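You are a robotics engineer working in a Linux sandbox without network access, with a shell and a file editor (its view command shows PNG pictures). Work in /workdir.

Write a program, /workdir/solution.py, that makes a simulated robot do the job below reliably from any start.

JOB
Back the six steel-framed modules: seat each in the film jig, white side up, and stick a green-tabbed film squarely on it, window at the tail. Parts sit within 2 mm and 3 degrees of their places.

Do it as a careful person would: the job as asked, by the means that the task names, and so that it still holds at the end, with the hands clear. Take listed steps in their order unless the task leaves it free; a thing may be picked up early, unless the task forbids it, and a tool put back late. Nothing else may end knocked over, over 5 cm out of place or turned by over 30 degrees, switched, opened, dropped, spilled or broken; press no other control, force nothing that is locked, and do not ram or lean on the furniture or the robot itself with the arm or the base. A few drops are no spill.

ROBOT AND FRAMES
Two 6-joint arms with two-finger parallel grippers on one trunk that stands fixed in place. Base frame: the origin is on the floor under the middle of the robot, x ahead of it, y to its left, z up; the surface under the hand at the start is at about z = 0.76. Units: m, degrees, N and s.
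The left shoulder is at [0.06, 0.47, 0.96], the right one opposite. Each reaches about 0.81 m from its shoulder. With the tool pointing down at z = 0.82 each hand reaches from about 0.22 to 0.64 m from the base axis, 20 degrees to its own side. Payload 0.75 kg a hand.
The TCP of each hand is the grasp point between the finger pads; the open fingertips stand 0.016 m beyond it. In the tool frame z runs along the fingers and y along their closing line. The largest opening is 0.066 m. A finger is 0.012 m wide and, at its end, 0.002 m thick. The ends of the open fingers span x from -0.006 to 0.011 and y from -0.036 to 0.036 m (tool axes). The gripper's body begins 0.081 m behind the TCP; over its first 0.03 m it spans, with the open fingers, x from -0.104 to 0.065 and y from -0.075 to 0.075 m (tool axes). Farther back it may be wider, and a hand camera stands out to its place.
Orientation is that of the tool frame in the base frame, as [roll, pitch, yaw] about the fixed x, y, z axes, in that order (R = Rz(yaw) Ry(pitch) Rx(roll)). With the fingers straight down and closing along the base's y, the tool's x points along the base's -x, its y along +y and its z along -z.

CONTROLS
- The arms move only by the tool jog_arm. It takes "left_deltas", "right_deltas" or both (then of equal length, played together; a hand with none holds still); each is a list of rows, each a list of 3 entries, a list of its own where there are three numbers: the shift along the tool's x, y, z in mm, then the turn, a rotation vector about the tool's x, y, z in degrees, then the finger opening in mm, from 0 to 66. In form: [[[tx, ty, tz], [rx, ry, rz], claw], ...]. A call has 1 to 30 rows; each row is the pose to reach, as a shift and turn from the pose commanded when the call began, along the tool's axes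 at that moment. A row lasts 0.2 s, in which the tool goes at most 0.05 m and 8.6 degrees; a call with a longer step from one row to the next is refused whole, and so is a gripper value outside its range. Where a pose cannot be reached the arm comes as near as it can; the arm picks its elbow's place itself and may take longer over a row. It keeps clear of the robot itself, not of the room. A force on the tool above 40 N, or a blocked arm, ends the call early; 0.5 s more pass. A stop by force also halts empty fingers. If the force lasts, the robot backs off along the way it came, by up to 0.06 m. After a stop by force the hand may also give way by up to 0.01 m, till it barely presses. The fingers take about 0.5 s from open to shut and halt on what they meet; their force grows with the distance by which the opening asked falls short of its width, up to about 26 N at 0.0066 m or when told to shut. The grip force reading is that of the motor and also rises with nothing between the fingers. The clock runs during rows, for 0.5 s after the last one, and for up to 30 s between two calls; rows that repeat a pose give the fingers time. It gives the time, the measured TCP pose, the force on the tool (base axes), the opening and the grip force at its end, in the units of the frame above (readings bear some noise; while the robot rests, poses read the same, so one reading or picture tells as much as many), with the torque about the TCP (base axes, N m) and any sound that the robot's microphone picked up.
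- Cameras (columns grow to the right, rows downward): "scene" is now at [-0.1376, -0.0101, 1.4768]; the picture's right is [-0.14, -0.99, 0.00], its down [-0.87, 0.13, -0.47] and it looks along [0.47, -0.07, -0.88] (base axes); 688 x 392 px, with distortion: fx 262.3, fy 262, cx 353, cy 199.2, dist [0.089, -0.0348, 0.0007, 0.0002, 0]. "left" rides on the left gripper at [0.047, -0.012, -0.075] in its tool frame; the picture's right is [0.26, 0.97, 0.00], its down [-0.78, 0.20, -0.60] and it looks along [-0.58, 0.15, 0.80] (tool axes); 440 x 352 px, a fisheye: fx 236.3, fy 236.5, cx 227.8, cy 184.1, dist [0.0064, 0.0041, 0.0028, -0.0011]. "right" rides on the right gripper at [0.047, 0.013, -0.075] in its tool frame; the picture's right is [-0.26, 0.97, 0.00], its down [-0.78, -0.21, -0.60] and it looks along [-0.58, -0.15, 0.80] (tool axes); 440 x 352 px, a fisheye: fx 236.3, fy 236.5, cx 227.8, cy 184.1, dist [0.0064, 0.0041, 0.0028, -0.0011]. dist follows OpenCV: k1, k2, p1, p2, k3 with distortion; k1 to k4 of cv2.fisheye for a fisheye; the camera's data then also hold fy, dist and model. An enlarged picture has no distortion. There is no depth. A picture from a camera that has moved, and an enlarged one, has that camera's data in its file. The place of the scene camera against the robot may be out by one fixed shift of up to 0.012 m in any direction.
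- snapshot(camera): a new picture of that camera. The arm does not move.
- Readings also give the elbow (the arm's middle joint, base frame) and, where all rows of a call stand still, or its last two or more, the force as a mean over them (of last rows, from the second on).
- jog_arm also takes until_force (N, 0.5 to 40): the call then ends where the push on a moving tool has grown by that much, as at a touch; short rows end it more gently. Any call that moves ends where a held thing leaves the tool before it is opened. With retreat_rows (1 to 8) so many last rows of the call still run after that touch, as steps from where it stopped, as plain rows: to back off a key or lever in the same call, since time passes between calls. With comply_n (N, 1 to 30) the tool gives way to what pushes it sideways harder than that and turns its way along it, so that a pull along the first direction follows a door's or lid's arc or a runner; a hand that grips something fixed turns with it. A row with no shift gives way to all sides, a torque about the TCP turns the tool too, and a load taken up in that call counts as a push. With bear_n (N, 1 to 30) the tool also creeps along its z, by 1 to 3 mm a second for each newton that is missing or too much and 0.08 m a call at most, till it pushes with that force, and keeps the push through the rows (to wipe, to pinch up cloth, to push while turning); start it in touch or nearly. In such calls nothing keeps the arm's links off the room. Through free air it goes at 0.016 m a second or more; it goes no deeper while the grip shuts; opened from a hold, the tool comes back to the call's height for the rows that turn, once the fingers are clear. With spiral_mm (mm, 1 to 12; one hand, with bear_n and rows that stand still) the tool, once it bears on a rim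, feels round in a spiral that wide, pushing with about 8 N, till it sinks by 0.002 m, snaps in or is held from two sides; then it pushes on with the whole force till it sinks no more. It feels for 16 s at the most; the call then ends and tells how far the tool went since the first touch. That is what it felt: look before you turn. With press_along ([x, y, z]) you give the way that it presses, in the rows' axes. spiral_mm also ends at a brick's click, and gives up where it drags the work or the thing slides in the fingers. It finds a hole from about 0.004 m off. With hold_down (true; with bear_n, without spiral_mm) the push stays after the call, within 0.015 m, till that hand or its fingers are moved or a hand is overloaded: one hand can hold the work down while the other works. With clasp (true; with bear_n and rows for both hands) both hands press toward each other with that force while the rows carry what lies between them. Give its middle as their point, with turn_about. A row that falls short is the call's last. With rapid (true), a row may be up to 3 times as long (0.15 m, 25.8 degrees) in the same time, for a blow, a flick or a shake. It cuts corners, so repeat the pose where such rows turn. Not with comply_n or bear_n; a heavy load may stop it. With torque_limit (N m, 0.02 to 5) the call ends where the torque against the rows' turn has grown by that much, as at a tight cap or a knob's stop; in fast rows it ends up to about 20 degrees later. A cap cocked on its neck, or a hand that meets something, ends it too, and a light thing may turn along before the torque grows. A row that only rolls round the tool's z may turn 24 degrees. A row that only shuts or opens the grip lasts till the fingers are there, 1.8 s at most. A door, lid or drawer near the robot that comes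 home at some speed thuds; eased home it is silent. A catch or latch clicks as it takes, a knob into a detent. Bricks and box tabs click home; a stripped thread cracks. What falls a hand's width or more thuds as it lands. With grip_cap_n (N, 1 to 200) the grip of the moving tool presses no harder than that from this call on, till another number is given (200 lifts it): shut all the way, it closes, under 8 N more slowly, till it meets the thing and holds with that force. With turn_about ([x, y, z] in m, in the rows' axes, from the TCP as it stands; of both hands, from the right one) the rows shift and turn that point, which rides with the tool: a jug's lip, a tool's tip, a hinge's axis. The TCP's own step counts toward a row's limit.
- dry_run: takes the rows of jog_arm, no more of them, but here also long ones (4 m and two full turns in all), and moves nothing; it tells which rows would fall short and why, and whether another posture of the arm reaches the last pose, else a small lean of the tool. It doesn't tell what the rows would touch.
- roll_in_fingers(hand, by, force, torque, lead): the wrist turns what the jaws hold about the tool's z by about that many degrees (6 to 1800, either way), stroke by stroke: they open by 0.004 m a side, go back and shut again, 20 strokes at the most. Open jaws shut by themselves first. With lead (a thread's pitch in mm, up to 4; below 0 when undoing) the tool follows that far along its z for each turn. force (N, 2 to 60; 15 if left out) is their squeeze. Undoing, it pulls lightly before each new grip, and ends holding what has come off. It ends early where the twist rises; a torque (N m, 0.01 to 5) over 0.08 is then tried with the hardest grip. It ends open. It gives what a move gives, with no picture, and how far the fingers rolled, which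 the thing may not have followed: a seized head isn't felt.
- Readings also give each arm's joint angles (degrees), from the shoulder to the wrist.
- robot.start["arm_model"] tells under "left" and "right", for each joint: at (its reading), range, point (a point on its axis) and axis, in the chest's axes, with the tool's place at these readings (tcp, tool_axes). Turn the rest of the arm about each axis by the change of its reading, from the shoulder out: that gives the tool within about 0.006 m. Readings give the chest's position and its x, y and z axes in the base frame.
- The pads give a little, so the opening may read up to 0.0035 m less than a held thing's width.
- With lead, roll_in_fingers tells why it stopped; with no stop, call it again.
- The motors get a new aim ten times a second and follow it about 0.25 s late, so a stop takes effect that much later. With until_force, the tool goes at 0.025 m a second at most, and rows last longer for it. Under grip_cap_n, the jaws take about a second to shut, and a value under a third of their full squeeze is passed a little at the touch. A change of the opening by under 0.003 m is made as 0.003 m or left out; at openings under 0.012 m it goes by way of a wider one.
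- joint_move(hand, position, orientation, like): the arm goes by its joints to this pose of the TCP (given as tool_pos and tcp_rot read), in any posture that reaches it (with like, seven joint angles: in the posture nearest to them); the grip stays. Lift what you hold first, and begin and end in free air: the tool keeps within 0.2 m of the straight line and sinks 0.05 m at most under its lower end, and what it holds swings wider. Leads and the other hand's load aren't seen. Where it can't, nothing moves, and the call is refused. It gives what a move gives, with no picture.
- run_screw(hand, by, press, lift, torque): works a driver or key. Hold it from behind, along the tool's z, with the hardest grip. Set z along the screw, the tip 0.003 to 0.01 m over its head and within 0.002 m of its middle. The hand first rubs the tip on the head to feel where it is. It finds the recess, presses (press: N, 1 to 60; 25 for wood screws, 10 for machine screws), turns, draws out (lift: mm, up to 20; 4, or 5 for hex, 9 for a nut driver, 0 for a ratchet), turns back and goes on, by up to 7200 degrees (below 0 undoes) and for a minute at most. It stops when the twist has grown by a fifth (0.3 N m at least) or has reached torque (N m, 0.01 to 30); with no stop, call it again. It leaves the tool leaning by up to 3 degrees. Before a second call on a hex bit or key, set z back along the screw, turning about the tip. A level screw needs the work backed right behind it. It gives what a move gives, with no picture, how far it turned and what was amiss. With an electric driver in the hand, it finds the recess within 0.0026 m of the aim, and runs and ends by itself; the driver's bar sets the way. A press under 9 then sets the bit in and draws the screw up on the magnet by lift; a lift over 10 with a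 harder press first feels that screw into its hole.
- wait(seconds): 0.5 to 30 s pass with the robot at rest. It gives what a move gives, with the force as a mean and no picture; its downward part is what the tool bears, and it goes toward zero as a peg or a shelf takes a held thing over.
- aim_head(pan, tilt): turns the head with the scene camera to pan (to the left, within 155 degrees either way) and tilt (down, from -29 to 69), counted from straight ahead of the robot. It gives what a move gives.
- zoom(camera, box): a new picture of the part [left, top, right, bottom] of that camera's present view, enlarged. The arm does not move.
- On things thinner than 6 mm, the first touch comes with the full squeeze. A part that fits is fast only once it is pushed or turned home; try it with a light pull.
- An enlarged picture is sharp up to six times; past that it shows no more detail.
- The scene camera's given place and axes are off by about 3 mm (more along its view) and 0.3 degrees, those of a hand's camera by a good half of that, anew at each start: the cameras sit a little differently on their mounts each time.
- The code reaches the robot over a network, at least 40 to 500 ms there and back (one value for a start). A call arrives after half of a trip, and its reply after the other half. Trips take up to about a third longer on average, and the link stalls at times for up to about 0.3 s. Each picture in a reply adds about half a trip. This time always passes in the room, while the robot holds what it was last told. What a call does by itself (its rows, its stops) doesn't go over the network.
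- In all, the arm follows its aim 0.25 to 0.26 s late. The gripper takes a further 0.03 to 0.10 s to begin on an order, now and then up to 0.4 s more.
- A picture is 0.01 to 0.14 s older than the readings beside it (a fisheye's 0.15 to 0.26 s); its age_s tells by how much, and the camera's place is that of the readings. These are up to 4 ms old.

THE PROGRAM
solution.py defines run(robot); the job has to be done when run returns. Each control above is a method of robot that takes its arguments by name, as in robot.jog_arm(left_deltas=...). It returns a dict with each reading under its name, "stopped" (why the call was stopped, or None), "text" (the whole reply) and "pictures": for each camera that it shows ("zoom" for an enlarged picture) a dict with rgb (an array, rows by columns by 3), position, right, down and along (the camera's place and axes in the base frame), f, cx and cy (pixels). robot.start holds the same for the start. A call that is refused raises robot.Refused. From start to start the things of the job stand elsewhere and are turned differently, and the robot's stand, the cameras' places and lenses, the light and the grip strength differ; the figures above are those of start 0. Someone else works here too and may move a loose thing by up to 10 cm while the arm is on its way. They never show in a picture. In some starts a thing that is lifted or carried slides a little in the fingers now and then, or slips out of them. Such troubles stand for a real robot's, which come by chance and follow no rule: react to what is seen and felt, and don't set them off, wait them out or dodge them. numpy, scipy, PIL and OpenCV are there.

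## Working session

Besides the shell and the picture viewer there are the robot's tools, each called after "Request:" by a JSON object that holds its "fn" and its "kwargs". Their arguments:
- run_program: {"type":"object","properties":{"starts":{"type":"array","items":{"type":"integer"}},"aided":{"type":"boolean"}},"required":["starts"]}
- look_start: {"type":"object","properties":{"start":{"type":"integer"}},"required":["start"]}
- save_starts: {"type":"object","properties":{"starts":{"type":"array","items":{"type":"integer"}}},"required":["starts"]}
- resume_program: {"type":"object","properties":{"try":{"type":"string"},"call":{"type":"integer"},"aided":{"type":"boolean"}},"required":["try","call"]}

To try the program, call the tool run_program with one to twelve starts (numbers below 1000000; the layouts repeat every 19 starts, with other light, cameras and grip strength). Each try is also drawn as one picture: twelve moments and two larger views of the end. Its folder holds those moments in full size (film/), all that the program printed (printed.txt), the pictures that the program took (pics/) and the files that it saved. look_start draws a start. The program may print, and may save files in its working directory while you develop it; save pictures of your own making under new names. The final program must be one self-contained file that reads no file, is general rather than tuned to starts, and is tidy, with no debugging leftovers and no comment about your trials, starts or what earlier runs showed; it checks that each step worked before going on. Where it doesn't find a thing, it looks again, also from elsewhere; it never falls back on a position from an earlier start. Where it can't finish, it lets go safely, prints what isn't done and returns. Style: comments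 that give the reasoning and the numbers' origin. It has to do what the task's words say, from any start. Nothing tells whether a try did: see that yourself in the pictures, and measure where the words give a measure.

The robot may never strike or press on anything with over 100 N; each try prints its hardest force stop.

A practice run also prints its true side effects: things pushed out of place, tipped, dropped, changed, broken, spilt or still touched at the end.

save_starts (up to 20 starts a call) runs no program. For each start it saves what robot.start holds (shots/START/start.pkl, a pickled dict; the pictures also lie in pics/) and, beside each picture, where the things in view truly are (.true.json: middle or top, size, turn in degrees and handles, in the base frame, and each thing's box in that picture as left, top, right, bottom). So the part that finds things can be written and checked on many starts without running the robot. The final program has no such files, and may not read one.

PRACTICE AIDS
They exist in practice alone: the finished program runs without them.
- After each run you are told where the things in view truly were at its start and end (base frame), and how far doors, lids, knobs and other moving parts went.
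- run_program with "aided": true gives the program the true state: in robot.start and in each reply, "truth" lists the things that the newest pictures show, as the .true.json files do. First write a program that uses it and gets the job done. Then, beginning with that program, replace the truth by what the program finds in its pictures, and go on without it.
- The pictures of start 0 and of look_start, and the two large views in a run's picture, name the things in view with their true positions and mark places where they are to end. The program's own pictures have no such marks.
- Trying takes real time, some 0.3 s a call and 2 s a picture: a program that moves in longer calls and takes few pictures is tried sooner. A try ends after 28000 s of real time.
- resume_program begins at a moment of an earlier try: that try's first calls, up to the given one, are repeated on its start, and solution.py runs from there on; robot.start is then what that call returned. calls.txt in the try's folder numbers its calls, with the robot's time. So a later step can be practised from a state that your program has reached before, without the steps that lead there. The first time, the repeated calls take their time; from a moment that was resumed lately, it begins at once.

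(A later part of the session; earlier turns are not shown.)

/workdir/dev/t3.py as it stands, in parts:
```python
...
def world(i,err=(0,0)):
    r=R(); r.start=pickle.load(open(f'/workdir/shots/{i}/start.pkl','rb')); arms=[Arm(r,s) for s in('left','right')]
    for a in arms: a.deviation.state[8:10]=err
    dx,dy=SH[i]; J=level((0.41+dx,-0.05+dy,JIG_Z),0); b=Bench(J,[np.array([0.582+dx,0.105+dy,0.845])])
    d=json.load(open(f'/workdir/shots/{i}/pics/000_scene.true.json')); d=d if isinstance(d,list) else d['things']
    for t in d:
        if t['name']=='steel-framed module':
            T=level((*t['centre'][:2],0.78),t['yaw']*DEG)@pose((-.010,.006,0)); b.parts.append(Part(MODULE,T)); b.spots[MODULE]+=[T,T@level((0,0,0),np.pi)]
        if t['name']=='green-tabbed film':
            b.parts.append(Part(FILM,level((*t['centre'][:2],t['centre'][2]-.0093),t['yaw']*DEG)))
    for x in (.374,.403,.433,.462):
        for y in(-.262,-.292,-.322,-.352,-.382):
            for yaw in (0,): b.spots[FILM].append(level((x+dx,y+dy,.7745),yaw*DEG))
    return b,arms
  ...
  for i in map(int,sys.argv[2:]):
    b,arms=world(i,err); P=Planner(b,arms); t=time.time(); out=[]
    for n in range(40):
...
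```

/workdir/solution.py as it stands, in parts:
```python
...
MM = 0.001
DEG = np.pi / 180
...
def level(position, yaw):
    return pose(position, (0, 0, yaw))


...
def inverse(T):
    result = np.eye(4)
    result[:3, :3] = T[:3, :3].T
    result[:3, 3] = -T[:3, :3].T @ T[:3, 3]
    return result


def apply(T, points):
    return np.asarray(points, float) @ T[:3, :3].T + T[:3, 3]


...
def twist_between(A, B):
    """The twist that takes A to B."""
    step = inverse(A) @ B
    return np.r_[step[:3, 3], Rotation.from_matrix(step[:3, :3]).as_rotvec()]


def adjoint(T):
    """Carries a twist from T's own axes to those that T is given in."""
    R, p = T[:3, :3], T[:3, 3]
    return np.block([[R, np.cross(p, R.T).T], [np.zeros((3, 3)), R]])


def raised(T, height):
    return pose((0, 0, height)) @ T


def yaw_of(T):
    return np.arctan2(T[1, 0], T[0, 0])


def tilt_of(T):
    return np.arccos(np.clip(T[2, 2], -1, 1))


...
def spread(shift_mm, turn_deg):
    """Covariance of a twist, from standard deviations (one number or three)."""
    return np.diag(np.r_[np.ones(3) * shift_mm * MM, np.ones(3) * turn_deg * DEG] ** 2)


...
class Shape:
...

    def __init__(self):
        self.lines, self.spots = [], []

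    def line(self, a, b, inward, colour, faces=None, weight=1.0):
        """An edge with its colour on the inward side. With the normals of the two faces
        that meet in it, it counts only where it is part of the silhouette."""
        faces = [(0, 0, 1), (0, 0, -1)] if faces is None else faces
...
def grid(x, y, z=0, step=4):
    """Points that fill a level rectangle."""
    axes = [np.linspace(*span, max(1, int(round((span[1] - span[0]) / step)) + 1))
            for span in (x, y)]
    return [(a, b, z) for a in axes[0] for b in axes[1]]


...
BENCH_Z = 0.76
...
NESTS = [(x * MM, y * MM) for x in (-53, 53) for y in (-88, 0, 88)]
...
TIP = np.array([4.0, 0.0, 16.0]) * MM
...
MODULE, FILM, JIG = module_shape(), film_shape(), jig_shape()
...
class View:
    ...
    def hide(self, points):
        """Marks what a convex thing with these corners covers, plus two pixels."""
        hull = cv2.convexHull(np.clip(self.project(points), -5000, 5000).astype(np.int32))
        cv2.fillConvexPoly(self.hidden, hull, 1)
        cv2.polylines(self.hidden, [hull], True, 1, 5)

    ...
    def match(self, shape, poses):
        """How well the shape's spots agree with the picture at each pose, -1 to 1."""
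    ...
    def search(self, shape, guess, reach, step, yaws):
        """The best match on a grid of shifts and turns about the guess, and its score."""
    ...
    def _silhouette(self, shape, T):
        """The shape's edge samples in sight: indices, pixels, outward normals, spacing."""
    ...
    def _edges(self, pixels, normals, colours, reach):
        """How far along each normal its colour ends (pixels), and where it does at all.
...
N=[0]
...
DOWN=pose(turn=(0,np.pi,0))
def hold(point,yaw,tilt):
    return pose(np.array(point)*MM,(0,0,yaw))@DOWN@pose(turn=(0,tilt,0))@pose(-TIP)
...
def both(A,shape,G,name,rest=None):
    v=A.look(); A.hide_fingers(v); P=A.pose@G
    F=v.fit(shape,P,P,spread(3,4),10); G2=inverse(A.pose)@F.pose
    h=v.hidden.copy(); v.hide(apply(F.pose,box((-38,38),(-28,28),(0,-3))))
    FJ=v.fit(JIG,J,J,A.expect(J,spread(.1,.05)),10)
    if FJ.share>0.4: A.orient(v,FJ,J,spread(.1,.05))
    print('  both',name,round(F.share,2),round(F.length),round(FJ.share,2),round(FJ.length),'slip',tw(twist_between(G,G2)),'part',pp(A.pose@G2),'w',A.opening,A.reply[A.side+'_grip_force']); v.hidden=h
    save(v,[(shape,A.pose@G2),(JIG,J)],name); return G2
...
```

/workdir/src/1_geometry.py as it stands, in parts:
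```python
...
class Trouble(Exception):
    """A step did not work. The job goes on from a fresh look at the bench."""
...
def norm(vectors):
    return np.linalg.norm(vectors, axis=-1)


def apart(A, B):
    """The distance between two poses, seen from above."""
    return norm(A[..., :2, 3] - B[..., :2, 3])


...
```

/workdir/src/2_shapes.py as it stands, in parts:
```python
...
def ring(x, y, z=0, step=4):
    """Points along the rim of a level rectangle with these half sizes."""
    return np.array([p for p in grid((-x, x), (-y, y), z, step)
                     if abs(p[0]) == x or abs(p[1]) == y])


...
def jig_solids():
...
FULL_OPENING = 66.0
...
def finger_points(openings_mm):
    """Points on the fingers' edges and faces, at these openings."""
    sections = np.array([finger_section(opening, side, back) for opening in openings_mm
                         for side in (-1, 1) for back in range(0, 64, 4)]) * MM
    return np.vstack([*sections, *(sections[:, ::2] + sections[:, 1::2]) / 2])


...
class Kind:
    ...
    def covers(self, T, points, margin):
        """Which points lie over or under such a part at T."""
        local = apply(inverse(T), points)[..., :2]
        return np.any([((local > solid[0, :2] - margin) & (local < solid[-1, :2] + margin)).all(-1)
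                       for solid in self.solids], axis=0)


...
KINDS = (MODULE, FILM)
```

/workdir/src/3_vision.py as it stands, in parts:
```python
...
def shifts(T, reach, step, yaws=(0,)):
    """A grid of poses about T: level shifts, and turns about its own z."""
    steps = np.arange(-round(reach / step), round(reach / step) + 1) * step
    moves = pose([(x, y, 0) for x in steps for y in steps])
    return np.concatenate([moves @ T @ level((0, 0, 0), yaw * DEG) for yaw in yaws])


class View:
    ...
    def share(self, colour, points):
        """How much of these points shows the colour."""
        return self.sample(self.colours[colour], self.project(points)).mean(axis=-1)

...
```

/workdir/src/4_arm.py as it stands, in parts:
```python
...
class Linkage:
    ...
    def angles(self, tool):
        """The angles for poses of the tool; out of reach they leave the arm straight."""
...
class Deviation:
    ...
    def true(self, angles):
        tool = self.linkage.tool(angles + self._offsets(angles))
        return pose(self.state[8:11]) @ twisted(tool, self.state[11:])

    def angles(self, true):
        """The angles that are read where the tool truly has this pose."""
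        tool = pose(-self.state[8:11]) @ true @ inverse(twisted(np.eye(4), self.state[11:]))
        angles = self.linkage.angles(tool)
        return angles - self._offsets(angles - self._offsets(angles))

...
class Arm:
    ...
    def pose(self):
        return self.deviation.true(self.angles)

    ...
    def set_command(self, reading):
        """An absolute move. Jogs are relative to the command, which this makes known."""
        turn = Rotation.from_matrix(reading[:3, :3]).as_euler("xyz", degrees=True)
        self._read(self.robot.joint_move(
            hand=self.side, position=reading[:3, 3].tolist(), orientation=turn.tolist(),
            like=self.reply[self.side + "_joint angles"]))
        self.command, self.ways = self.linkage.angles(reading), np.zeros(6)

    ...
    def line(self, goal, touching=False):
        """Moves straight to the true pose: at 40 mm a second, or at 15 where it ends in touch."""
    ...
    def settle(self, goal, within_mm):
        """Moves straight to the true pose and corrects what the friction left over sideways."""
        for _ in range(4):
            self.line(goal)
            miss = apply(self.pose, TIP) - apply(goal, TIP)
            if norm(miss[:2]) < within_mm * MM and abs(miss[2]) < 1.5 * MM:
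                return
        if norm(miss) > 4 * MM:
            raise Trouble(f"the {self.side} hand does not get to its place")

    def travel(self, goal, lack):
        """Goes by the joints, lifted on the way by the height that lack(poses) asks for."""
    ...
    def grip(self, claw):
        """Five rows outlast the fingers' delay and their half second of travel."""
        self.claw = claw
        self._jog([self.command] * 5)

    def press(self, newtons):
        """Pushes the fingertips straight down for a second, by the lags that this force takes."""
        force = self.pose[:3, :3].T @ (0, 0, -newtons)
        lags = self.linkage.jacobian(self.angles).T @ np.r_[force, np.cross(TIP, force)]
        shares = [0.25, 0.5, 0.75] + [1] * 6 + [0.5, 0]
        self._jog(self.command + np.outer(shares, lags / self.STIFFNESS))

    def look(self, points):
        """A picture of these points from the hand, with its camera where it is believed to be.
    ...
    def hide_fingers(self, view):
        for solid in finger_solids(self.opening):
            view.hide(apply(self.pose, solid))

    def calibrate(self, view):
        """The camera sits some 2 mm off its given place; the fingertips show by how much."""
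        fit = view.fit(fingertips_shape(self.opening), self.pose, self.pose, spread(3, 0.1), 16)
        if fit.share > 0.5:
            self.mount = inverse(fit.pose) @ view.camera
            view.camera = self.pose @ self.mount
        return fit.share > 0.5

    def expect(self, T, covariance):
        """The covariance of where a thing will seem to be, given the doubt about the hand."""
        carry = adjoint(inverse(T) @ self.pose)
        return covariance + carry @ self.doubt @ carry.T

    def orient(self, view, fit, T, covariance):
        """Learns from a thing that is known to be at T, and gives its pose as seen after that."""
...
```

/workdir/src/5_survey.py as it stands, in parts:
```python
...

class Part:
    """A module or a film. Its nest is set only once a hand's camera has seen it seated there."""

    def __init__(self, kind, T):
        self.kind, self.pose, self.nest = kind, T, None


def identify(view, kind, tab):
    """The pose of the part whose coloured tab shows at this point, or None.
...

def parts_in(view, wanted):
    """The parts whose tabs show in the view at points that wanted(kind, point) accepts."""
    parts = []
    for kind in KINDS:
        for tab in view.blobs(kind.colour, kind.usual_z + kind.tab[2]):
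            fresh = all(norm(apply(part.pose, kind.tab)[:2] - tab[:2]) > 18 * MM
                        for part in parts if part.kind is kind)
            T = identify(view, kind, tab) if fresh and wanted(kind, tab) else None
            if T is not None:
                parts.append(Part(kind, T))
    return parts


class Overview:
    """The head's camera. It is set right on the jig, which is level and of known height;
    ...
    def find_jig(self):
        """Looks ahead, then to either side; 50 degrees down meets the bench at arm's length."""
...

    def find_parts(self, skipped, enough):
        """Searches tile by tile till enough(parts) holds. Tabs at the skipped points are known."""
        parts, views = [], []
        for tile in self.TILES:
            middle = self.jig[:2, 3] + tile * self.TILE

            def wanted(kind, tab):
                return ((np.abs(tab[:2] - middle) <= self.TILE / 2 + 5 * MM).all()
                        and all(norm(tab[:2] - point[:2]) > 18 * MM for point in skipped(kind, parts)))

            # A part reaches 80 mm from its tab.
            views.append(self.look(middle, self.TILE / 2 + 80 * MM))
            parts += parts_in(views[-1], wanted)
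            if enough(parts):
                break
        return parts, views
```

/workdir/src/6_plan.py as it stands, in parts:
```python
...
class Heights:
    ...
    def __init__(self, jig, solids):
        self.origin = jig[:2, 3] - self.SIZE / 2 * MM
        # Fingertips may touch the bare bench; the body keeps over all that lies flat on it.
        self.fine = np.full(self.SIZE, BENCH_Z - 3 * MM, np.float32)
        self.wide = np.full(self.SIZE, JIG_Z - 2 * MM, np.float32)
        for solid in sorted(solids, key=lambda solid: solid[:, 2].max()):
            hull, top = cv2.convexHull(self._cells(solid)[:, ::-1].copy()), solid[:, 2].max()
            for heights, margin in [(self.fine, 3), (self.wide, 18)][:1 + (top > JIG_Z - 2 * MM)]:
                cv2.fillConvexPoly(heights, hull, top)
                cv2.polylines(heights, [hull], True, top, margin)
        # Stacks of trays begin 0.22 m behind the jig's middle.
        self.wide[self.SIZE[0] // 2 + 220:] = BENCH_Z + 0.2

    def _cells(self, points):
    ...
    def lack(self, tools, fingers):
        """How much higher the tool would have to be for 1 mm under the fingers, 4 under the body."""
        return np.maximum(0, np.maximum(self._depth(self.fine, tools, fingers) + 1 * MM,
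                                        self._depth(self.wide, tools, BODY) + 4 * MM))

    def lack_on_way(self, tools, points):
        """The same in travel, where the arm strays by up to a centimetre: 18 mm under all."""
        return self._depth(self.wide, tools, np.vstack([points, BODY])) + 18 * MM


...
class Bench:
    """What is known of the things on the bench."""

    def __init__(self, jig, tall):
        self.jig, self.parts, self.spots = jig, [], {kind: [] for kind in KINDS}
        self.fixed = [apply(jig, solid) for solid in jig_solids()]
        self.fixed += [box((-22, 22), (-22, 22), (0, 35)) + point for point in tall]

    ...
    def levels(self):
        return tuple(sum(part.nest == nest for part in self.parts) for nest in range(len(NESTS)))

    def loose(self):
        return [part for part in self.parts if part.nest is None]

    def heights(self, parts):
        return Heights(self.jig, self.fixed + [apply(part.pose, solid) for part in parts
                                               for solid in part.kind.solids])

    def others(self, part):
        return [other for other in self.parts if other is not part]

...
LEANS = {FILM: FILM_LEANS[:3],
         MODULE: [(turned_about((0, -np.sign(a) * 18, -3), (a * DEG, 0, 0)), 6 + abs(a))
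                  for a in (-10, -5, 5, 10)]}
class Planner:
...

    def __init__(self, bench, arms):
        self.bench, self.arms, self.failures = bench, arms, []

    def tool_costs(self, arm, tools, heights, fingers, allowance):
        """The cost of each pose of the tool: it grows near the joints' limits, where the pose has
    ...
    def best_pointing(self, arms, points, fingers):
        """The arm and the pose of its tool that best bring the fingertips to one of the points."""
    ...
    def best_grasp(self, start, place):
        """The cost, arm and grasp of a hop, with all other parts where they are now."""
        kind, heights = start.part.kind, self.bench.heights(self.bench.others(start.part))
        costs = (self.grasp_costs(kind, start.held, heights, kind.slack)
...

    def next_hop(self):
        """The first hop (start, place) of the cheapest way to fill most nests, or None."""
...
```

```bash
cd /workdir; python3 - <<'E'
s=open('src/6_plan.py').read()
s=s.replace('''    def __init__(self, jig, tall):
        self.jig, self.parts, self.spots = jig, [], {kind: [] for kind in KINDS}
        self.fixed = [apply(jig, solid) for solid in jig_solids()]
''','''    def __init__(self):
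        self.jig, self.fixed, self.parts, self.spots = None, [], [], {kind: [] for kind in KINDS}

    def furnish(self, jig, tall):
        self.jig, self.fixed = jig, [apply(jig, solid) for solid in jig_solids()]
''')
s=s.replace('''    def __init__(self, bench, arms):
        self.bench, self.arms, self.failures = bench, arms, []
''','''    def __init__(self, bench):
        self.bench, self.arms, self.failures = bench, [], []
''')
open('src/6_plan.py','w').write(s)
t=open('dev/t3.py').read()
t=t.replace("b=Bench(J,[","b=Bench(); b.furnish(J,[").replace("P=Planner(b,arms)","P=Planner(b); P.arms=arms")
open('dev/t3.py','w').write(t)
s=open('src/5_survey.py').read()
s=s.replace("self.kind, self.pose, self.nest = kind, T, None","self.kind, self.pose, self.nest, self.pressed = kind, T, None, False")
open('src/5_survey.py','w').write(s)
s=open('src/4_arm.py').read()
s=s.replace('''        for _ in range(4):
            self.line(goal)
            miss = apply(self.pose, TIP) - apply(goal, TIP)
            if norm(miss[:2]) < within_mm * MM and abs(miss[2]) < 1.5 * MM:
                return
        if norm(miss) > 4 * MM:
''','''        for tries_left in (4, 3, 2, 1, 0):
            miss = apply(self.pose, TIP) - apply(goal, TIP)
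            turn = norm(twist_between(self.pose, goal)[3:])
            if norm(miss[:2]) < within_mm * MM and abs(miss[2]) < 1.5 * MM and turn < 0.7 * DEG:
                return
            if tries_left:
                self.line(goal)
        if norm(miss) > 4 * MM:
''')
open('src/4_arm.py','w').write(s)
E
cat > src/7_hand.py <<'E'
# ---------------------------------------------------------------- handling the parts

class Hand(Arm):
    """An arm at work on the bench. Each approach ends with looks from close by, so that the
    last centimetres are measured from the thing itself and the arm's errors drop out."""

    def __init__(self, robot, side, planner):
        super().__init__(robot, side)
        self.planner, self.bench = planner, planner.bench
        # Before its own shoulder, a hand is out of the other's way and hides nothing of the job.
        self.home = pose((0.3, np.sign(self.linkage.shoulder[1]) * 0.45, 1.03)) @ DOWN
        self.parked = self.calibrated = False
        # The part in the fingers, and its pose in the tool's axes.
        self.part = self.held = None

    def go(self, goal):
        """Travels clear of all things, with what the fingers hold."""
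        heights = self.bench.heights(self.bench.others(self.part))
        points = finger_points((self.opening, self.claw))
        if self.part:
            points = np.vstack([points, apply(self.held, self.part.kind.points)])
        self.parked = False
        self.travel(goal, lambda tools: heights.lack_on_way(tools, points))

    def rise(self, height_mm):
        self.line(raised(self.pose, height_mm * MM))

    def park(self):
        if not self.parked:
            if self.command is not None:
                self.go(self.deviation.true(self.linkage.angles(self.home)))
            self.set_command(self.home)
            self.parked = True

    def view_of(self, *poses):
        """A picture of parts at these poses and of 15 mm round them, the fingers marked."""
        view = self.look(np.vstack([apply(T, ring(52, 42) * MM) for T in poses]))
        self.hide_fingers(view)
        return view

    def prepare(self):
        """Over the jig, whose pale plate sets off the black fingers, the camera's mount is
        measured and the arm's deviation, up to 3 cm, is seen for the first time."""
        self.claw = FULL_OPENING
        for height in (50, 70, 90):
            points = apply(self.bench.jig, grid((-75, 0), (-50, 50), height, 25)) * (1, 1, 1)
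            points = apply(self.bench.jig, np.array(grid((-75, 0), (-50, 50), height, 25)) * MM)
            self.go(self.planner.best_pointing([self], points, MODULE.fingers)[1])
            view = self.look(apply(self.bench.jig, ring(105, 137) * MM))
            self.calibrated = self.calibrate(view)
            self.hide_fingers(view)
            if self.sight_jig(view, 32) and self.calibrated:
                return
        raise Trouble(f"the {self.side} hand's camera does not find the jig and the fingers")

    def sight_jig(self, view, reach_mm):
        """Corrects the arm's deviation by the jig, as far as the parts leave it in sight."""
        jig, hidden = self.bench.jig, view.hidden.copy()
        for part in self.bench.parts:
            if apart(part.pose, jig) < 0.25:
                for solid in part.kind.solids:
                    view.hide(apply(part.pose, solid))
        doubt = self.expect(jig, spread(0.1, 0.05))
        start = view.search(JIG, shifts(jig, reach_mm * MM, 2 * MM), doubt)
        fit = max((view.fit(JIG, T, jig, doubt) for T in (jig, start)), key=lambda fit: fit.length)
        view.hidden = hidden
        if fit.share < 0.35 or fit.length < 200:
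            return False
        self.orient(view, fit, jig, spread(0.1, 0.05))
        if self.part:
            self.part.pose = self.pose @ self.held
        return True

    def sight(self, view, part, learn=False):
        """Measures a part that lies within 14 mm of its supposed pose. The first sight of it
        also corrects the arm's deviation, unless the part seems to have been moved."""
        shape, known = part.kind.shape, spread(2, (2, 2, 1))
        doubt = self.expect(part.pose, known)
        start = view.search(shape, shifts(part.pose, 14 * MM, 2 * MM, (-8, -4, 0, 4, 8)),
                            spread(1.5, 2))
        fit = max((view.fit(shape, T, part.pose, 4 * doubt) for T in (part.pose, start)),
                  key=lambda fit: fit.share)
        if fit.share < 0.4 or view.match(shape, fit.pose[None])[0] < 0.3:
            raise Trouble(f"a {part.kind.name} is not where it was seen")
        moved = twist_between(part.pose, fit.pose)
        likely = moved @ inverse(doubt) @ moved < 25
        part.pose = self.orient(view, fit, part.pose, known) if learn and likely else fit.pose

    def sight_held(self, view):
        """Measures the part in the fingers: it can slide between them and swing about their
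        closing line, and hardly do else."""
        kind, expected = self.part.kind, self.pose @ self.held
        carry = adjoint(inverse(self.held) @ pose(TIP))
        play = carry @ spread((3, 1, 3), (3, 6, 1.5)) @ carry.T
        fit = max((view.fit(kind.shape, T, expected, play)
                   for T in (expected, view.search(kind.shape, expected[None], play))),
                  key=lambda fit: fit.share)
        if abs(self.opening - kind.width) > 4 or fit.share < 0.35:
            raise Trouble(f"the {kind.name} is not in the fingers as it should be")
        self.part.pose, self.held = fit.pose, inverse(self.pose) @ fit.pose

    def usable(self, part, tools, costs, allowance):
        """The cheapest of these poses of the tool, raised clear of things, or None."""
        heights, fingers = self.bench.heights(self.bench.others(part)), part.kind.fingers
        costs = costs + self.planner.tool_costs(self, tools, heights, fingers, allowance)
        tool = tools[costs.argmin()]
        return raised(tool, heights.lack(tool, fingers)) if costs.min() < np.inf else None

    def pick(self, start, grasp):
        """Takes the part, and tells whether it did; seen from close by, the grasp may not suit."""
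        part, kind = start.part, start.part.kind
        self.claw = kind.opening
        # Backed off like this, the camera has the whole part in sight past the fingers.
        self.go(raised(start.held @ grasp @ pose((0, 0, -20 * MM)), 28 * MM))
        for first in (True, False):
            self.sight(self.view_of(part.pose), part, learn=first)
            tool = self.usable(part, (part.pose @ start.lean @ grasp)[None], 0, kind.slack + MM)
            if tool is None:
                self.rise(20)
                return False
            # From here the fingertips are still 4 mm over a film's tab.
            self.settle(pose(17 * MM * part.pose[:3, 2]) @ tool, 1.0)
        self.line(tool, touching=True)
        self.part, self.held = part, inverse(self.pose) @ part.pose @ start.lean
        part.nest, part.pressed = None, False
        self.grip(kind.squeeze)
        self.line(raised(self.pose, 12 * MM), touching=True)
        self.rise(15)
        self.sight_held(self.view_of(self.pose @ self.held))
        return True

    def release_pose(self, place):
        """Where the tool lets go of the part, as it now sits in the fingers."""
        leans = [(np.eye(4), 0)] + (LEANS[self.part.kind] if place.nest is not None else [])
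        leans, costs = map(np.array, zip(*leans))
        tool = self.usable(self.part, place.pose @ leans @ inverse(self.held), costs,
                           Planner.DROP + 2 * MM)
        if tool is None:
            raise Trouble(f"the {self.part.kind.name} can't be put down as it is held")
        return tool

    def put(self, place):
        self.go(raised(self.release_pose(place), 35 * MM))
        # From 11 mm up a part is still 4 mm over the posts, whose lead-ins take 2.5 mm of error.
        for within_mm in (1.0, 0.5):
            view = self.view_of(place.pose, self.pose @ self.held)
            self.sight_held(view)
            if not self.sight_jig(view, 8) and place.nest is not None and within_mm == 1.0:
                raise Trouble("the jig is not in sight")
            self.settle(raised(self.release_pose(place), 11 * MM), within_mm)
        part = self.part
        self.lower_and_open(self.release_pose(place))
        part.pose = place.pose
        if self.check(part, place.pose) and place.level == KINDS.index(part.kind):
            part.nest = place.nest

    def lower_and_open(self, tool):
        self.line(tool, touching=True)
        self.grip(self.part.kind.opening)
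        self.part = self.held = None
        self.line(raised(self.pose, 12 * MM), touching=True)
        self.rise(25)

    def check(self, part, T):
        """Whether the part lies at T, by well under the 2 mm and 3 degrees that the job allows."""
        view = self.view_of(T)
        self.sight_jig(view, 4)
        self.sight(view, part)
        miss = twist_between(T, part.pose)
        return (norm(miss[:2]) < 1.3 * MM and abs(miss[2]) < 1.5 * MM
                and norm(miss[3:5]) < 2 * DEG and abs(miss[5]) < 1.5 * DEG)

    def press_on(self, film, tool):
        """Presses the film on with shut fingers, in the middle, where the pedestal backs it."""
        seat = self.bench.seat(film.nest)
        self.claw = 0
        self.go(raised(tool, 30 * MM))
        self.sight_jig(self.view_of(seat), 8)
        self.settle(raised(tool, 8 * MM), 1.0)
        self.line(raised(tool, -3 * MM), touching=True)
        self.press(10)
        self.claw = FILM.opening
        self.rise(35)
        film.pressed = self.check(film, seat)
        if not film.pressed:
            film.nest = None


E
cat > src/8_job.py <<'E'
# ---------------------------------------------------------------- the job

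class Job:
    # The job takes 12 to 20 hops and 6 presses; the rest is for what slips or is moved.
    MOST_STEPS, MOST_SURVEYS = 70, 20

    def __init__(self, robot):
        self.robot, self.bench, self.overview = robot, Bench(), Overview(robot)
        self.planner = Planner(self.bench)
        self.hands = self.planner.arms = [Hand(robot, side, self.planner)
                                          for side in ("left", "right")]
        self.steps, self.working = 0, None

    def run(self):
        self.park()
        if not self.overview.find_jig():
            print("Not done: the jig was not found, so no module is backed.")
            return
        self.bench.furnish(self.overview.jig, self.overview.tall)
        for _ in range(self.MOST_SURVEYS):
            try:
                self.survey()
                if not self.undone() or not self.work():
                    break
            except (Trouble, self.robot.Refused) as trouble:
                print(f"{trouble}; looking again")
                self.recover()
        self.park()
        print("Not done: " + ", ".join(self.undone()) if self.undone()
              else "All six modules are seated and backed.")

    def undone(self):
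        lacks = ["has no module", "has no film"]
        return [f"nest {nest + 1} {lacks[level]}" for nest, level in enumerate(self.bench.levels())
                if level < 2] + [f"the film in nest {film.nest + 1} is not pressed on"
                                 for film in self.unpressed()]

    def unpressed(self):
        return [part for part in self.bench.parts
                if part.kind is FILM and part.nest is not None and not part.pressed]

    def park(self, but=None):
        for hand in self.hands:
            if hand is not but:
                hand.park()

    def use(self, hand):
        """Only one hand is over the bench at a time."""
        self.park(but=hand)
        self.working = hand
        return hand

    def survey(self):
        """Finds the parts anew with the head's camera."""
        self.park()
        found, views = self.overview.find_parts(
            lambda found: len(self.bench.merged(found)) >= 2 * len(NESTS))
        self.bench.parts = self.bench.merged(found)
        self.bench.note_spots(views)

    def work(self):
        """Goes on as long as there is something to do, and tells whether there was."""
        for hand in self.hands:
            if not hand.calibrated:
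                self.use(hand).prepare()
        before = self.steps
        while self.steps < self.MOST_STEPS and self.step():
            self.steps += 1
        return self.steps > before

    def step(self):
        for film in self.unpressed():
            middle = apply(self.bench.seat(film.nest), [(-1 * MM, 0, 2 * MM)])
            hand, tool = self.planner.best_pointing(self.hands, middle, finger_points((0,)))
            self.use(hand).press_on(film, tool)
            return True
        hop = self.planner.next_hop()
        if hop is not None:
            self.move(*hop)
        return hop is not None

    def move(self, start, place):
        _, hand, grasp = self.planner.best_grasp(start, place)
        self.origin = start.held
        if self.use(hand).pick(start, grasp):
            hand.put(place)
            if start.part.nest is None and place.nest is not None and place.level == KINDS.index(start.part.kind):
                self.planner.failures.append(place.held @ grasp)

    def recover(self):
        """Puts what the hand holds back where it came from, and lifts the hand clear."""
        hand = self.working
        if hand is None or hand.parked:
            return
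        self.planner.failures.append(hand.pose)
        try:
            hand.rise(30)
            if hand.part:
                tool = raised(self.origin @ inverse(hand.held), 3 * MM)
                hand.go(raised(tool, 20 * MM))
                hand.lower_and_open(tool)
        except (Trouble, self.robot.Refused):
            hand.grip(FULL_OPENING)
            hand.part = hand.held = None
            hand.rise(30)


def run(robot):
    Job(robot).run()
E
python3 - <<'E'
s=open('/workdir/src/7_hand.py').read()
s=s.replace("            points = apply(self.bench.jig, grid((-75, 0), (-50, 50), height, 25)) * (1, 1, 1)\n","")
open('/workdir/src/7_hand.py','w').write(s)
s=open('/workdir/src/5_survey.py').read()
s=s.replace('''    def find_parts(self, skipped, enough):
        """Searches tile by tile till enough(parts) holds. Tabs at the skipped points are known."""''','''    def find_parts(self, enough):
        """Searches tile by tile till enough(parts) holds; gives the parts and the views."""''')
s=s.replace('''            def wanted(kind, tab):
                return ((np.abs(tab[:2] - middle) <= self.TILE / 2 + 5 * MM).all()
                        and all(norm(tab[:2] - point[:2]) > 18 * MM for point in skipped(kind, parts)))

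''','''            def wanted(tab):
                return ((np.abs(tab[:2] - middle) <= self.TILE / 2 + 5 * MM).all()
                        and tab[0] < self.jig[0, 3] + TRAYS)

''')
s=s.replace("parts += parts_in(views[-1], wanted)","parts += parts_in(views[-1], wanted, parts)")
s=s.replace('''def parts_in(view, wanted):
    """The parts whose tabs show in the view at points that wanted(kind, point) accepts."""''','''def parts_in(view, wanted, known):
    """The parts, beside the known ones, whose tabs show at points that wanted(point) accepts."""''')
s=s.replace('''            fresh = all(norm(apply(part.pose, kind.tab)[:2] - tab[:2]) > 18 * MM
                        for part in parts if part.kind is kind)
            T = identify(view, kind, tab) if fresh and wanted(kind, tab) else None
''','''            fresh = all(norm(part.tab - tab[:2]) > 18 * MM
                        for part in known + parts if part.kind is kind)
            T = identify(view, kind, tab) if fresh and wanted(tab) else None
''')
s=s.replace('''None, False

''','''None, False

    @property
    def tab(self):
        return apply(self.pose, self.kind.tab)[:2]

''',1)
s=s.replace('''class Part:''','''# Stacks of trays with other work begin this far behind the jig's middle.
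TRAYS = 0.22


class Part:''',1)
open('/workdir/src/5_survey.py','w').write(s)
s=open('/workdir/src/6_plan.py').read()
s=s.replace('''        # Stacks of trays begin 0.22 m behind the jig's middle.
        self.wide[self.SIZE[0] // 2 + 220:] = BENCH_Z + 0.2
''','''        self.wide[self.SIZE[0] // 2 + round(TRAYS / MM):] = BENCH_Z + 0.2
''')
s=s.replace('''    def heights(self, parts):''','''    def merged(self, found):
        """The parts after a survey. A seated part stays seated where it is found again within
        the head camera's accuracy, and so does a module that a film hides."""
        parts, found = [], list(found)
        for old in self.parts:
            if old.nest is not None:
                again = [part for part in found
                         if part.kind is old.kind and norm(part.tab - old.tab) < 12 * MM]
                same = any(apart(part.pose, old.pose) < 4 * MM and norm(part.tab - old.tab) < 4 * MM
                           for part in again)
                hidden = old.kind is MODULE and any(
                    part.kind is FILM and apart(part.pose, old.pose) < 30 * MM for part in found)
                if same or hidden:
                    parts.append(old)
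                    found = [part for part in found if part not in again]
        return parts + found

    def note_spots(self, views):
        """Places to put a part down: the holder's pads and the film plate. Both are pale and
        stand over the bench, and level parts that lie on them show where, and how high."""
        def pale(point):
            return (max(view.share("light", point[None]) for view in views) > 0.5
                    or any(part.kind.covers(part.pose, point, 2 * MM) for part in self.loose()))

        lying = {kind: [part.pose for part in self.loose() if part.kind is kind
                        and tilt_of(part.pose) < 4 * DEG and self.off_jig(kind, part.pose)
                        and abs(part.pose[2, 3] - kind.usual_z) < 6 * MM] for kind in KINDS}
        pads = [T for T in self.spots[MODULE][::2] if pale(T[:3, 3])]
        pads += [level((*T[:2, 3], np.median(lying[MODULE], axis=0)[2, 3]), yaw_of(T))
                 for T in lying[MODULE] if all(apart(T, pad) > 30 * MM for pad in pads)]
        self.spots[MODULE] = [pad @ level((0, 0, 0), yaw) for pad in pads for yaw in (0, np.pi)]
        if lying[FILM] and not self.spots[FILM]:
            middle = pose(np.median(lying[FILM], axis=0)[:3, 3])
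            self.spots[FILM] = [T for T in shifts(middle, 0.12, 30 * MM, (0, 90, -90))
                                if self.off_jig(FILM, T)
                                and all(pale(point) for point in apply(T, ring(40, 30, 0, 20) * MM))]

    def off_jig(self, kind, T):
        return (np.abs(apply(inverse(self.jig) @ T, kind.points)[:, :2]) > (0.105, 0.137)).any(1).all()

    def heights(self, parts):''')
open('/workdir/src/6_plan.py','w').write(s)
E
cat > dev/hooks.py <<'E'

# ---- DEV ONLY
import pickle, time, traceback
np.set_printoptions(linewidth=220,precision=1,suppress=True)
def tw(t): return np.r_[t[:3]*1000,t[3:]/DEG]
def pp(T): return np.r_[T[:3,3]*1000,Rotation.from_matrix(T[:3,:3]).as_euler('xyz',degrees=True)]
LOG=open('log.txt','w'); NOW=[0.0]; N=[0]; TRUTH={}
def log(*a):
    print(f'{NOW[0]:6.1f}',*a,file=LOG,flush=True)
def draw(view,items,scale=2):
    im=cv2.resize(np.clip(view.rgb,0,255).astype(np.uint8)[:,:,::-1],None,fx=scale,fy=scale,interpolation=cv2.INTER_CUBIC)
    h=cv2.resize(view.hidden,None,fx=scale,fy=scale,interpolation=cv2.INTER_NEAREST)>0; im[h,0]=np.minimum(im[h,0].astype(int)+40,255)
    for shape,T in items:
        i,px,n,sp=view._silhouette(shape,T)
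        if len(i)==0: continue
        d,ok=view._edges(px,n,shape.colour[i],2.5)
        for u,o,dd in zip(px,ok,d): cv2.circle(im,tuple(np.round((u+.5)*scale-.5).astype(int)),1 if scale>1 else 0,((0,255,0) if abs(dd)<1 else (0,255,255)) if o else (255,0,255),-1)
    return im
def save(v,items,name):
    N[0]+=1; cv2.imwrite(f'o{N[0]:03d}_{name}.jpg',draw(v,items),[cv2.IMWRITE_JPEG_QUALITY,80]); return f'o{N[0]:03d}'
def wrap(cls,name):
    def deco(f):
        old=getattr(cls,name); setattr(cls,name,lambda self,*a,**k: f(old,self,*a,**k))
    return deco
FITS=[]
@wrap(View,'fit')
def _(old,self,shape,*a,**k):
    r=old(self,shape,*a,**k); FITS.append((shape,r)); return r
def bestfit(key='share'):
    shape,f=max(FITS,key=lambda x:getattr(x[1],key)); return shape,f
@wrap(Arm,'_read')
def _(old,self,reply):
    old(self,reply); NOW[0]=reply['time_s']
@wrap(Arm,'_jog')
def _(old,self,commands):
    try: old(self,commands)
    except Trouble:
        log('   STOP',self.reply['text'][:600].replace('\n',' | ')); raise
    snd=[v for k,v in self.reply.items() if 'sound' in k or 'heard' in k]
    if snd and snd[0]: log('   sound',snd)
@wrap(Arm,'line')
def _(old,self,goal,touching=False):
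    old(self,goal,touching); m=(apply(self.pose,TIP)-apply(goal,TIP))*1000
    log('      line','T' if touching else ' ',m,'turn %.1f'%(norm(twist_between(goal,self.pose)[3:])/DEG),'F',np.array(self.reply[self.side+'_force']))
@wrap(Arm,'travel')
def _(old,self,goal,lack):
    old(self,goal,lack); log('      travel',self.side,pp(goal),(apply(self.pose,TIP)-apply(goal,TIP))*1000,'q',self.angles/DEG)
@wrap(Arm,'grip')
def _(old,self,claw):
    old(self,claw); log('      grip',claw,'%.1f'%self.opening,self.reply[self.side+'_grip_force'],'F',np.array(self.reply[self.side+'_force']))
@wrap(Arm,'calibrate')
def _(old,self,view):
    FITS.clear(); r=old(self,view); sh,f=bestfit(); log('   calibrate',self.side,'%.2f'%f.share,tw(twist_between(self.given_mount,self.mount)),save(view,[(sh,self.pose)],'cal')); return r
@wrap(Hand,'sight_jig')
def _(old,self,view,reach):
    FITS.clear(); P=self.pose; r=old(self,view,reach); sh,f=bestfit('length')
    log('    jig',r,'%.2f %d'%(f.share,f.length),'tip moved',(apply(self.pose,TIP)-apply(P,TIP))*1000,tw(twist_between(P,self.pose))[3:],
        save(view,[(JIG,self.bench.jig if r else f.pose)]+([(self.part.kind.shape,self.part.pose)] if self.part else []),'jig')); return r
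@wrap(Hand,'sight')
def _(old,self,view,part,learn=False):
    FITS.clear(); P=self.pose; cam=view.camera; T=part.pose
    try: old(self,view,part,learn)
    finally:
        sh,f=bestfit(); Q=view.camera@inverse(cam)@f.pose
        log('    sight',part.kind.name,'%.2f %d m%.2f'%(f.share,f.length,view.match(sh,Q[None])[0]),'off',tw(twist_between(T,f.pose)),'now',pp(Q),'tip moved',(apply(self.pose,TIP)-apply(P,TIP))*1000,save(view,[(sh,Q)],'see'))
@wrap(Hand,'sight_held')
def _(old,self,view):
    FITS.clear(); G=self.held
    try: old(self,view)
    finally:
        sh,f=bestfit(); log('    held','%.2f %d m%.2f'%(f.share,f.length,view.match(sh,f.pose[None])[0]),'w %.1f'%self.opening,self.reply[self.side+'_grip_force'],'slip',tw(twist_between(self.pose@G,f.pose)),save(view,[(sh,f.pose)],'held') if f.share<0.55 or norm(twist_between(self.pose@G,f.pose)[:3])>.002 else '')
@wrap(Hand,'check')
def _(old,self,part,T):
    r=old(self,part,T); log('  CHECK',r,tw(twist_between(T,part.pose))); return r
@wrap(Hand,'pick')
def _(old,self,start,grasp):
    log(' pick',self.side,start.part.kind.name,pp(start.held),'tilt %.0f x %.0f'%(np.degrees(np.arcsin(grasp[2,0])),apply(grasp,TIP)[0]*1000)); r=old(self,start,grasp)
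    if not r: log('  PICK GIVEN UP')
    return r
@wrap(Hand,'put')
def _(old,self,place):
    log(' put',place.nest,place.level,pp(place.held)); return old(self,place)
@wrap(Hand,'press_on')
def _(old,self,film,tool):
    log(' press',self.side,film.nest,pp(tool)); return old(self,film,tool)
@wrap(Job,'survey')
def _(old,self):
    t=time.process_time(); old(self); log('SURVEY',len(self.bench.parts),self.bench.levels(),'spots',[len(s) for s in self.bench.spots.values()],'cpu %.1f'%(time.process_time()-t),'jig',pp(self.bench.jig),'tall',[p*1000 for p in self.overview.tall])
    for p in self.bench.loose(): log('     ',p.kind.name,pp(p.pose))
@wrap(Overview,'find_parts')
def _(old,self,enough):
    parts,views=old(self,enough)
    for v in views: save(v,[(p.kind.shape,p.pose) for p in parts],'survey')
    return parts,views
@wrap(Job,'recover')
def _(old,self):
    log('TROUBLE',traceback.format_exc().strip().split('\n')[-1]); old(self)
@wrap(Job,'step')
def _(old,self):
    if self.steps>=STEPS: return False
    return old(self)
_run=run
def run(robot):
    try: _run(robot)
    finally: log('END cpu %.0f'%time.process_time())
E
cat > build.sh <<'E'
#!/bin/bash
# usage: build.sh [dev [steps]]
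cd /workdir
cat src/[0-9]_*.py > solution.py
if [ "$1" = dev ]; then cat dev/hooks.py >> solution.py; echo "STEPS=${2:-999}" >> solution.py; fi
python3 -m py_compile solution.py && wc solution.py
E
chmod +x build.sh; ./build.sh dev 2
```

```text
 1692  9892 83037 solution.py
```

Request:
{"fn": "run_program", "kwargs": {"starts": [0], "aided": true}}

```text
start 0: the program ran to its end; ended at 777 s after 315 calls; force stops 1, the hardest at 56 N; side effects: spent liner was pushed out of place; spent liner was pushed out of place; picture: runs/019_start0/film.png
truly, at the start (base frame, m): steel-framed module middle [0.344, 0.325, 0.779], turned -1.0 degrees; green-tabbed film middle [0.361, -0.214, 0.783], turned -136.0 degrees; steel-framed module middle [0.347, 0.241, 0.779], turned 0.0 degrees; green-tabbed film middle [0.374, -0.322, 0.784], turned 0.0 degrees; steel-framed module middle [0.351, 0.158, 0.779], turned 5.0 degrees; green-tabbed film middle [0.318, -0.408, 0.784], turned -146.0 degrees; steel-framed module middle [0.45, 0.342, 0.779], turned -177.0 degrees; green-tabbed film middle [0.462, -0.259, 0.784], turned 0.0 degrees; steel-framed module middle [0.453, 0.258, 0.779], turned 179.0 degrees; green-tabbed film middle [0.519, -0.352, 0.784], turned 118.0 degrees; steel-framed module middle [0.457, 0.174, 0.779], turned -178.0 degrees; green-tabbed film middle [0.463, -0.463, 0.777], turned -65.0 degrees; module holder middle [0.4, 0.25, 0.768], turned -88.0 degrees; gel pick-up stick middle [0.582, 0.105, 0.822], turned 90.0 degrees; tweezer leaf middle [0.582, -0.028, 0.767], turned to 5.0 degrees (shut 5.0, open 0.0); plastic tweezers middle [0.582, -0.022, 0.762], turned 90.0 degrees
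truly, at the end (base frame, m): steel-framed module middle [0.362, 0.44, 0.779], turned -4.0 degrees; green-tabbed film middle [0.361, -0.214, 0.783], turned -136.0 degrees; steel-framed module middle [0.349, 0.391, 0.775], turned -4.0 degrees; green-tabbed film middle [0.374, -0.322, 0.784], turned 0.0 degrees; steel-framed module middle [0.363, 0.282, 0.779], turned 4.0 degrees; green-tabbed film middle [0.318, -0.408, 0.784], turned -146.0 degrees; steel-framed module middle [0.469, 0.432, 0.779], turned 172.0 degrees; green-tabbed film middle [0.462, -0.259, 0.784], turned 0.0 degrees; steel-framed module middle [0.469, 0.372, 0.781], turned 132.0 degrees; green-tabbed film middle [0.519, -0.352, 0.784], turned 118.0 degrees; steel-framed module middle [0.474, 0.032, 0.784], turned 0.0 degrees; green-tabbed film middle [0.463, -0.463, 0.777], turned -65.0 degrees; module holder middle [0.404, 0.351, 0.768], turned -98.0 degrees; spent liner middle [0.435, 0.591, 0.761], its own corners [[0.537, 0.496, 0.762], [0.499, 0.715, 0.763], [0.334, 0.687, 0.76], [0.371, 0.469, 0.769]], 100% lying open; spent liner middle [0.443, 0.597, 0.764], its own corners [[0.481, 0.463, 0.764], [0.562, 0.67, 0.764], [0.407, 0.718, 0.805], [0.325, 0.524, 0.76]], 100% lying open; spent liner middle [0.469, 0.577, 0.76], its own corners [[0.537, 0.456, 0.76], [0.568, 0.676, 0.761], [0.401, 0.699, 0.761], [0.37, 0.479, 0.76]], 100% lying open
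truly, parts that move: tweezer leaf turns from 5 (shut) to 0 (open) degrees: 5 at the start, 5 to 5 on the way, 5 at the end
the left hand does not get to its place; looking again
the left hand does not get to its place; looking again
the left hand does not get to its place; looking again
the left hand does not get to its place; looking again
the left hand does not get to its place; looking again
the left hand does not get to its place; looking again
the left hand does not get to its place; looking again
the left hand does not get to its place; looking again
the left hand does not get to its place; looking again
the left hand does not get to its place; looking again
the left hand does not get to its place; looking again
the left hand does not get to its place; looking again
the left hand does not get to its place; looking again
the left hand does not get to its place; looking again
the left hand does not get to its place; looking again
the left hand does not get to its place; looking again
the left hand does not get to its place; looking again
the left hand does not get to its place; looking again
stopped in row 2 (left hand): the force on the tool passed its limit at 56 N (the readings are from after the stop); the commanded pose is now the measured one; looking again
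Not done: nest 1 has no module, nest 2 has no module, nest 3 has no module, nest 4 has no module, nest 5 has no module, nest 6 has no film
```

```bash
cd /workdir/runs/019_start0; head -75 log.txt | cut -c1-230
```

```text
   3.7 SURVEY 12 (0, 0, 0, 0, 0, 0) spots [12, 64] cpu 3.4 jig [414. -56. 782.   0.   0.   0.] tall [array([ 700.5, -481.2,  845. ]), array([579.9,  99.1, 845. ])]
   3.7       film [ 364.9 -220.7  773.2    3.4   -2.8 -135.7]
   3.7       module [ 470.4  162.6  779.5    0.2    0.2 -178.3]
   3.7       module [468.6 247.3 777.4  -0.2   0.2 178.8]
   3.7       module [ 466.1  332.   776.3   -0.     0.2 -177.1]
   3.7       module [343.6 157.1 780.6   0.2  -0.1   4.6]
   3.7       module [340.3 241.1 780.6   0.9   0.1   0.2]
   3.7       module [337.7 325.8 779.    0.9   0.7  -0.8]
   3.7       film [ 523.  -358.3  774.6   -0.9   -0.3  118.1]
   3.7       film [ 464.1 -465.7  770.6    3.9    9.2  -65. ]
   3.7       film [ 466.  -265.2  773.7   -0.     0.2    0. ]
   3.7       film [ 321.9 -414.6  774.4    0.3   -0.5 -146. ]
   3.7       film [ 377.4 -328.1  774.2    0.     0.3   -0.1]
  20.4       travel left [345.7  -6.  847.9 180.  -10.  180. ] [ 0.1  0.4 -0.7] q [-56.1  25.   33.8  -8.1  86.9 -55. ]
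  20.4    calibrate left 0.98 [ 0.3  0.4  0.6 -0.   0.  -0. ] o004
  20.4     jig True 0.87 2855 tip moved [ 4.1 -3.8  1.2] [ 0.8  2.2 -1.7] o005
  30.0       travel left [ 304.6  442.1 1031.2 -178.1   -0.9 -178.2] [ 1.1 -0.2  1.6] q [ -4.7 100.9 106.5  -0.1  84.1  -4.9]
  37.7       travel right [ 345.7 -106.   847.9  180.   -10.   180. ] [1.  1.4 0.1] q [48.6 45.1 71.2  8.1 70.3 45.4]
  37.7    calibrate right 0.79 [ 1.5 -0.3  1.  -0.   0.  -0. ] o006
  37.7     jig True 0.87 2627 tip moved [ 4.5 -0.7 -1.9] [ 0.7 -2.9 -2.4] o007
  46.2       travel right [ 302.5 -457.  1029.4 -177.6    1.9 -178.2] [ 0.6 -0.4  0.5] q [  4.8 101.  106.7  -0.1  83.9   4.9]
  47.2  pick left module [ 470.4  162.6  779.5    0.2    0.2 -178.3] tilt 10 x 2
  53.6       travel left [ 478.5  163.   836.6 -179.8   -9.8 -178.4] [ 0.8  0.6 -0. ] q [-34.6  34.   52.9  -3.9  78.1 -33.2]
  53.6     sight module 0.92 1543 m0.94 off [ 0.4 -0.3  1.1 -0.4 -0.2  0.1] now [ 470.4  162.7  780.    -0.1   -0.  -178.3] tip moved [ 0.3 -0.2 -0.6] o008
  56.1       line   [-0.8 -0.8 -0.6] turn 0.2 F [ 0.  -0.2  3.2]
  57.5       line   [ 0.2  0.6 -1.1] turn 0.1 F [ 14.2 -10.3  -2.7]
  57.5     sight module 0.91 1476 m0.95 off [ 0.  -0.2 -0.6  0.  -0.   0.1] now [ 470.3  162.9  779.4   -0.1   -0.  -178.2] tip moved [0. 0. 0.] o009
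  60.3       line T [-0.   0.9 -0.8] turn 0.2 F [ 2.2 -0.4  2.4]
  62.3       grip 45 54.0 22.3 F [ 0.9 -0.5  5.5]
  64.3       line T [ 0.5 -1.  -0.4] turn 0.1 F [ 3.2 -1.3 -5.6]
  66.2       line   [-0.9  0.5 -2. ] turn 0.3 F [ 1.   1.1 -6. ]
  66.2     held 0.83 1167 m0.87 w 54.0 23.2 slip [-0.3 -0.9  1.1 -0.2  0.2  0. ] 
  66.2  put 5 0 [467.   32.1 785.    0.    0.    0. ]
  77.9       travel left [ 462.5   32.   827.6 -179.9  -10.     0. ] [ 1.1 -0.3 -0.2] q [-50.7  26.   39.4  10.2  69.9 128.1]
  77.9     held 0.70 977 m0.79 w 54.0 22.8 slip [-0.   0.   0.1  0.1  0.  -0. ] 
  77.9     jig True 0.77 911 tip moved [-1.1 -1.3 -0.2] [ 0.1 -0.1 -0.1] o010
  80.3       line   [ 0.2  0.2 -0.3] turn 0.4 F [ 2.1 -2.4  3.4]
  80.3     held 0.72 998 m0.79 w 54.0 22.9 slip [ 0.  0. -0.  0. -0. -0.] 
  80.3     jig True 0.75 899 tip moved [ 0.2 -0.3  0.5] [-0.  0. -0.] o011
  82.2       line   [ 0.3  0.3 -1.5] turn 0.1 F [-5.8  7.1  1.9]
  84.2       line T [ 0.1 -0.9  0.7] turn 0.3 F [-1.6  0.9  6.1]
  86.2       grip 66.0 66.0 0.1 F [ 1.8 -1.9  2.8]
  88.2       line T [ 2.1 -1.   2.6] turn 0.7 F [ 6.8 -7.2 -5.6]
  90.2       line   [-0.2  0.9 -0.5] turn 0.3 F [ 0.  -1.  -5.8]
  90.2     jig True 0.81 841 tip moved [-0.2  0.  -0.4] [ 0.  -0.1  0. ] o012
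  90.2     sight module 0.69 1139 m0.83 off [-0.5  0.4  0.3 -0.1 -0.3 -0.1] now [466.5  32.5 785.3  -0.1  -0.3  -0. ] tip moved [0. 0. 0.] o013
  90.2   CHECK True [-0.5  0.4  0.3 -0.1 -0.3 -0.1]
  90.2  pick left module [343.6 157.1 780.6   0.2  -0.1   4.6] tilt 40 x 8
  95.7       travel left [ 325.4  155.6  830.3 -179.7  -40.1    4.4] [-0.2 -1.5  1.2] q [-68.4  58.2 110.   64.8  43.3  59.2]
  95.7     sight module 0.96 1621 m0.97 off [-0.4  0.4 -0.5 -0.1  0.  -0. ] now [343.5 157.1 780.5   0.1  -0.1   4.6] tip moved [ 0.3 -0.3  0.4] o014
  97.4       line   [-9.6 -2.7 19.7] turn 0.3 F [-3.1  6.4  2.8]
  99.2       line   [-5.9 -3.  18.6] turn 1.0 F [-3.   5.5  4.6]
 101.0       line   [-3.1 -3.8 18.3] turn 1.6 F [-2.9  4.7  2.7]
 102.8       line   [-2.7 -3.3 17.1] turn 1.9 F [-2.4  4.6  2.7]
 102.8 TROUBLE <run_path>.Trouble: the left hand does not get to its place
 104.8       line   [-0.3  3.6 23.7] turn 1.9 F [ 0.6  1.1 -6.4]
 115.6       travel left [ 304.3  441.9 1030.4 -178.    -0.7 -178.2] [-7.6  4.2 20.7] q [ -3.7 103.5 104.8  -0.1  87.5  -5.5]
 116.7 SURVEY 12 (0, 0, 0, 0, 0, 1) spots [12, 64] cpu 3.1 jig [414. -56. 782.   0.   0.   0.] tall [array([ 700.5, -481.2,  845. ]), array([579.9,  99.1, 845. ])]
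 116.7       film [ 364.9 -220.8  773.1    3.4   -2.8 -135.7]
 116.7       module [468.7 247.4 777.3  -0.2   0.2 178.8]
 116.7       module [ 464.7  331.2  778.1    0.2    0.1 -177.1]
 116.7       module [344.  157.3 780.    0.4  -0.2   4.6]
 116.7       module [340.2 241.  780.7   0.9   0.1   0.2]
 116.7       module [337.8 325.9 778.8   1.    0.8  -0.7]
 116.7       film [ 523.1 -358.3  774.5   -0.9   -0.3  118.1]
 116.7       film [ 463.8 -465.5  771.     4.     9.2  -64.9]
 116.7       film [ 466.3 -265.3  773.4   -0.1    0.2    0. ]
 116.7       film [ 321.7 -414.4  774.7    0.3   -0.5 -146.1]
 116.7       film [ 377.4 -328.1  774.2    0.     0.3   -0.1]
 116.7  pick left module [344.  157.3 780.    0.4  -0.2   4.6] tilt 40 x 8
 132.4       travel left [ 325.8  155.6  829.6 -179.5  -40.2    4.3] [ 3.8  1.4 -3. ] q [-67.5  57.5 109.9  64.9  42.7  58.8]
 132.4     sight module 0.96 1634 m0.97 off [-0.5 -0.1  0.7 -0.3  0.  -0.1] now [343.7 157.2 780.3   0.1  -0.2   4.6] tip moved [ 0.2  0.1 -0.3] o018
 134.1       line   [ 1.   7.2 15.3] turn 3.2 F [-3.2  6.1  3.8]
 135.5       line   [-2.6  1.5 16.5] turn 3.4 F [-1.7  4.6  2.3]
 137.3       line   [ 0.9  3.5 15.3] turn 4.2 F [-3.2  5.2  2.7]
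```

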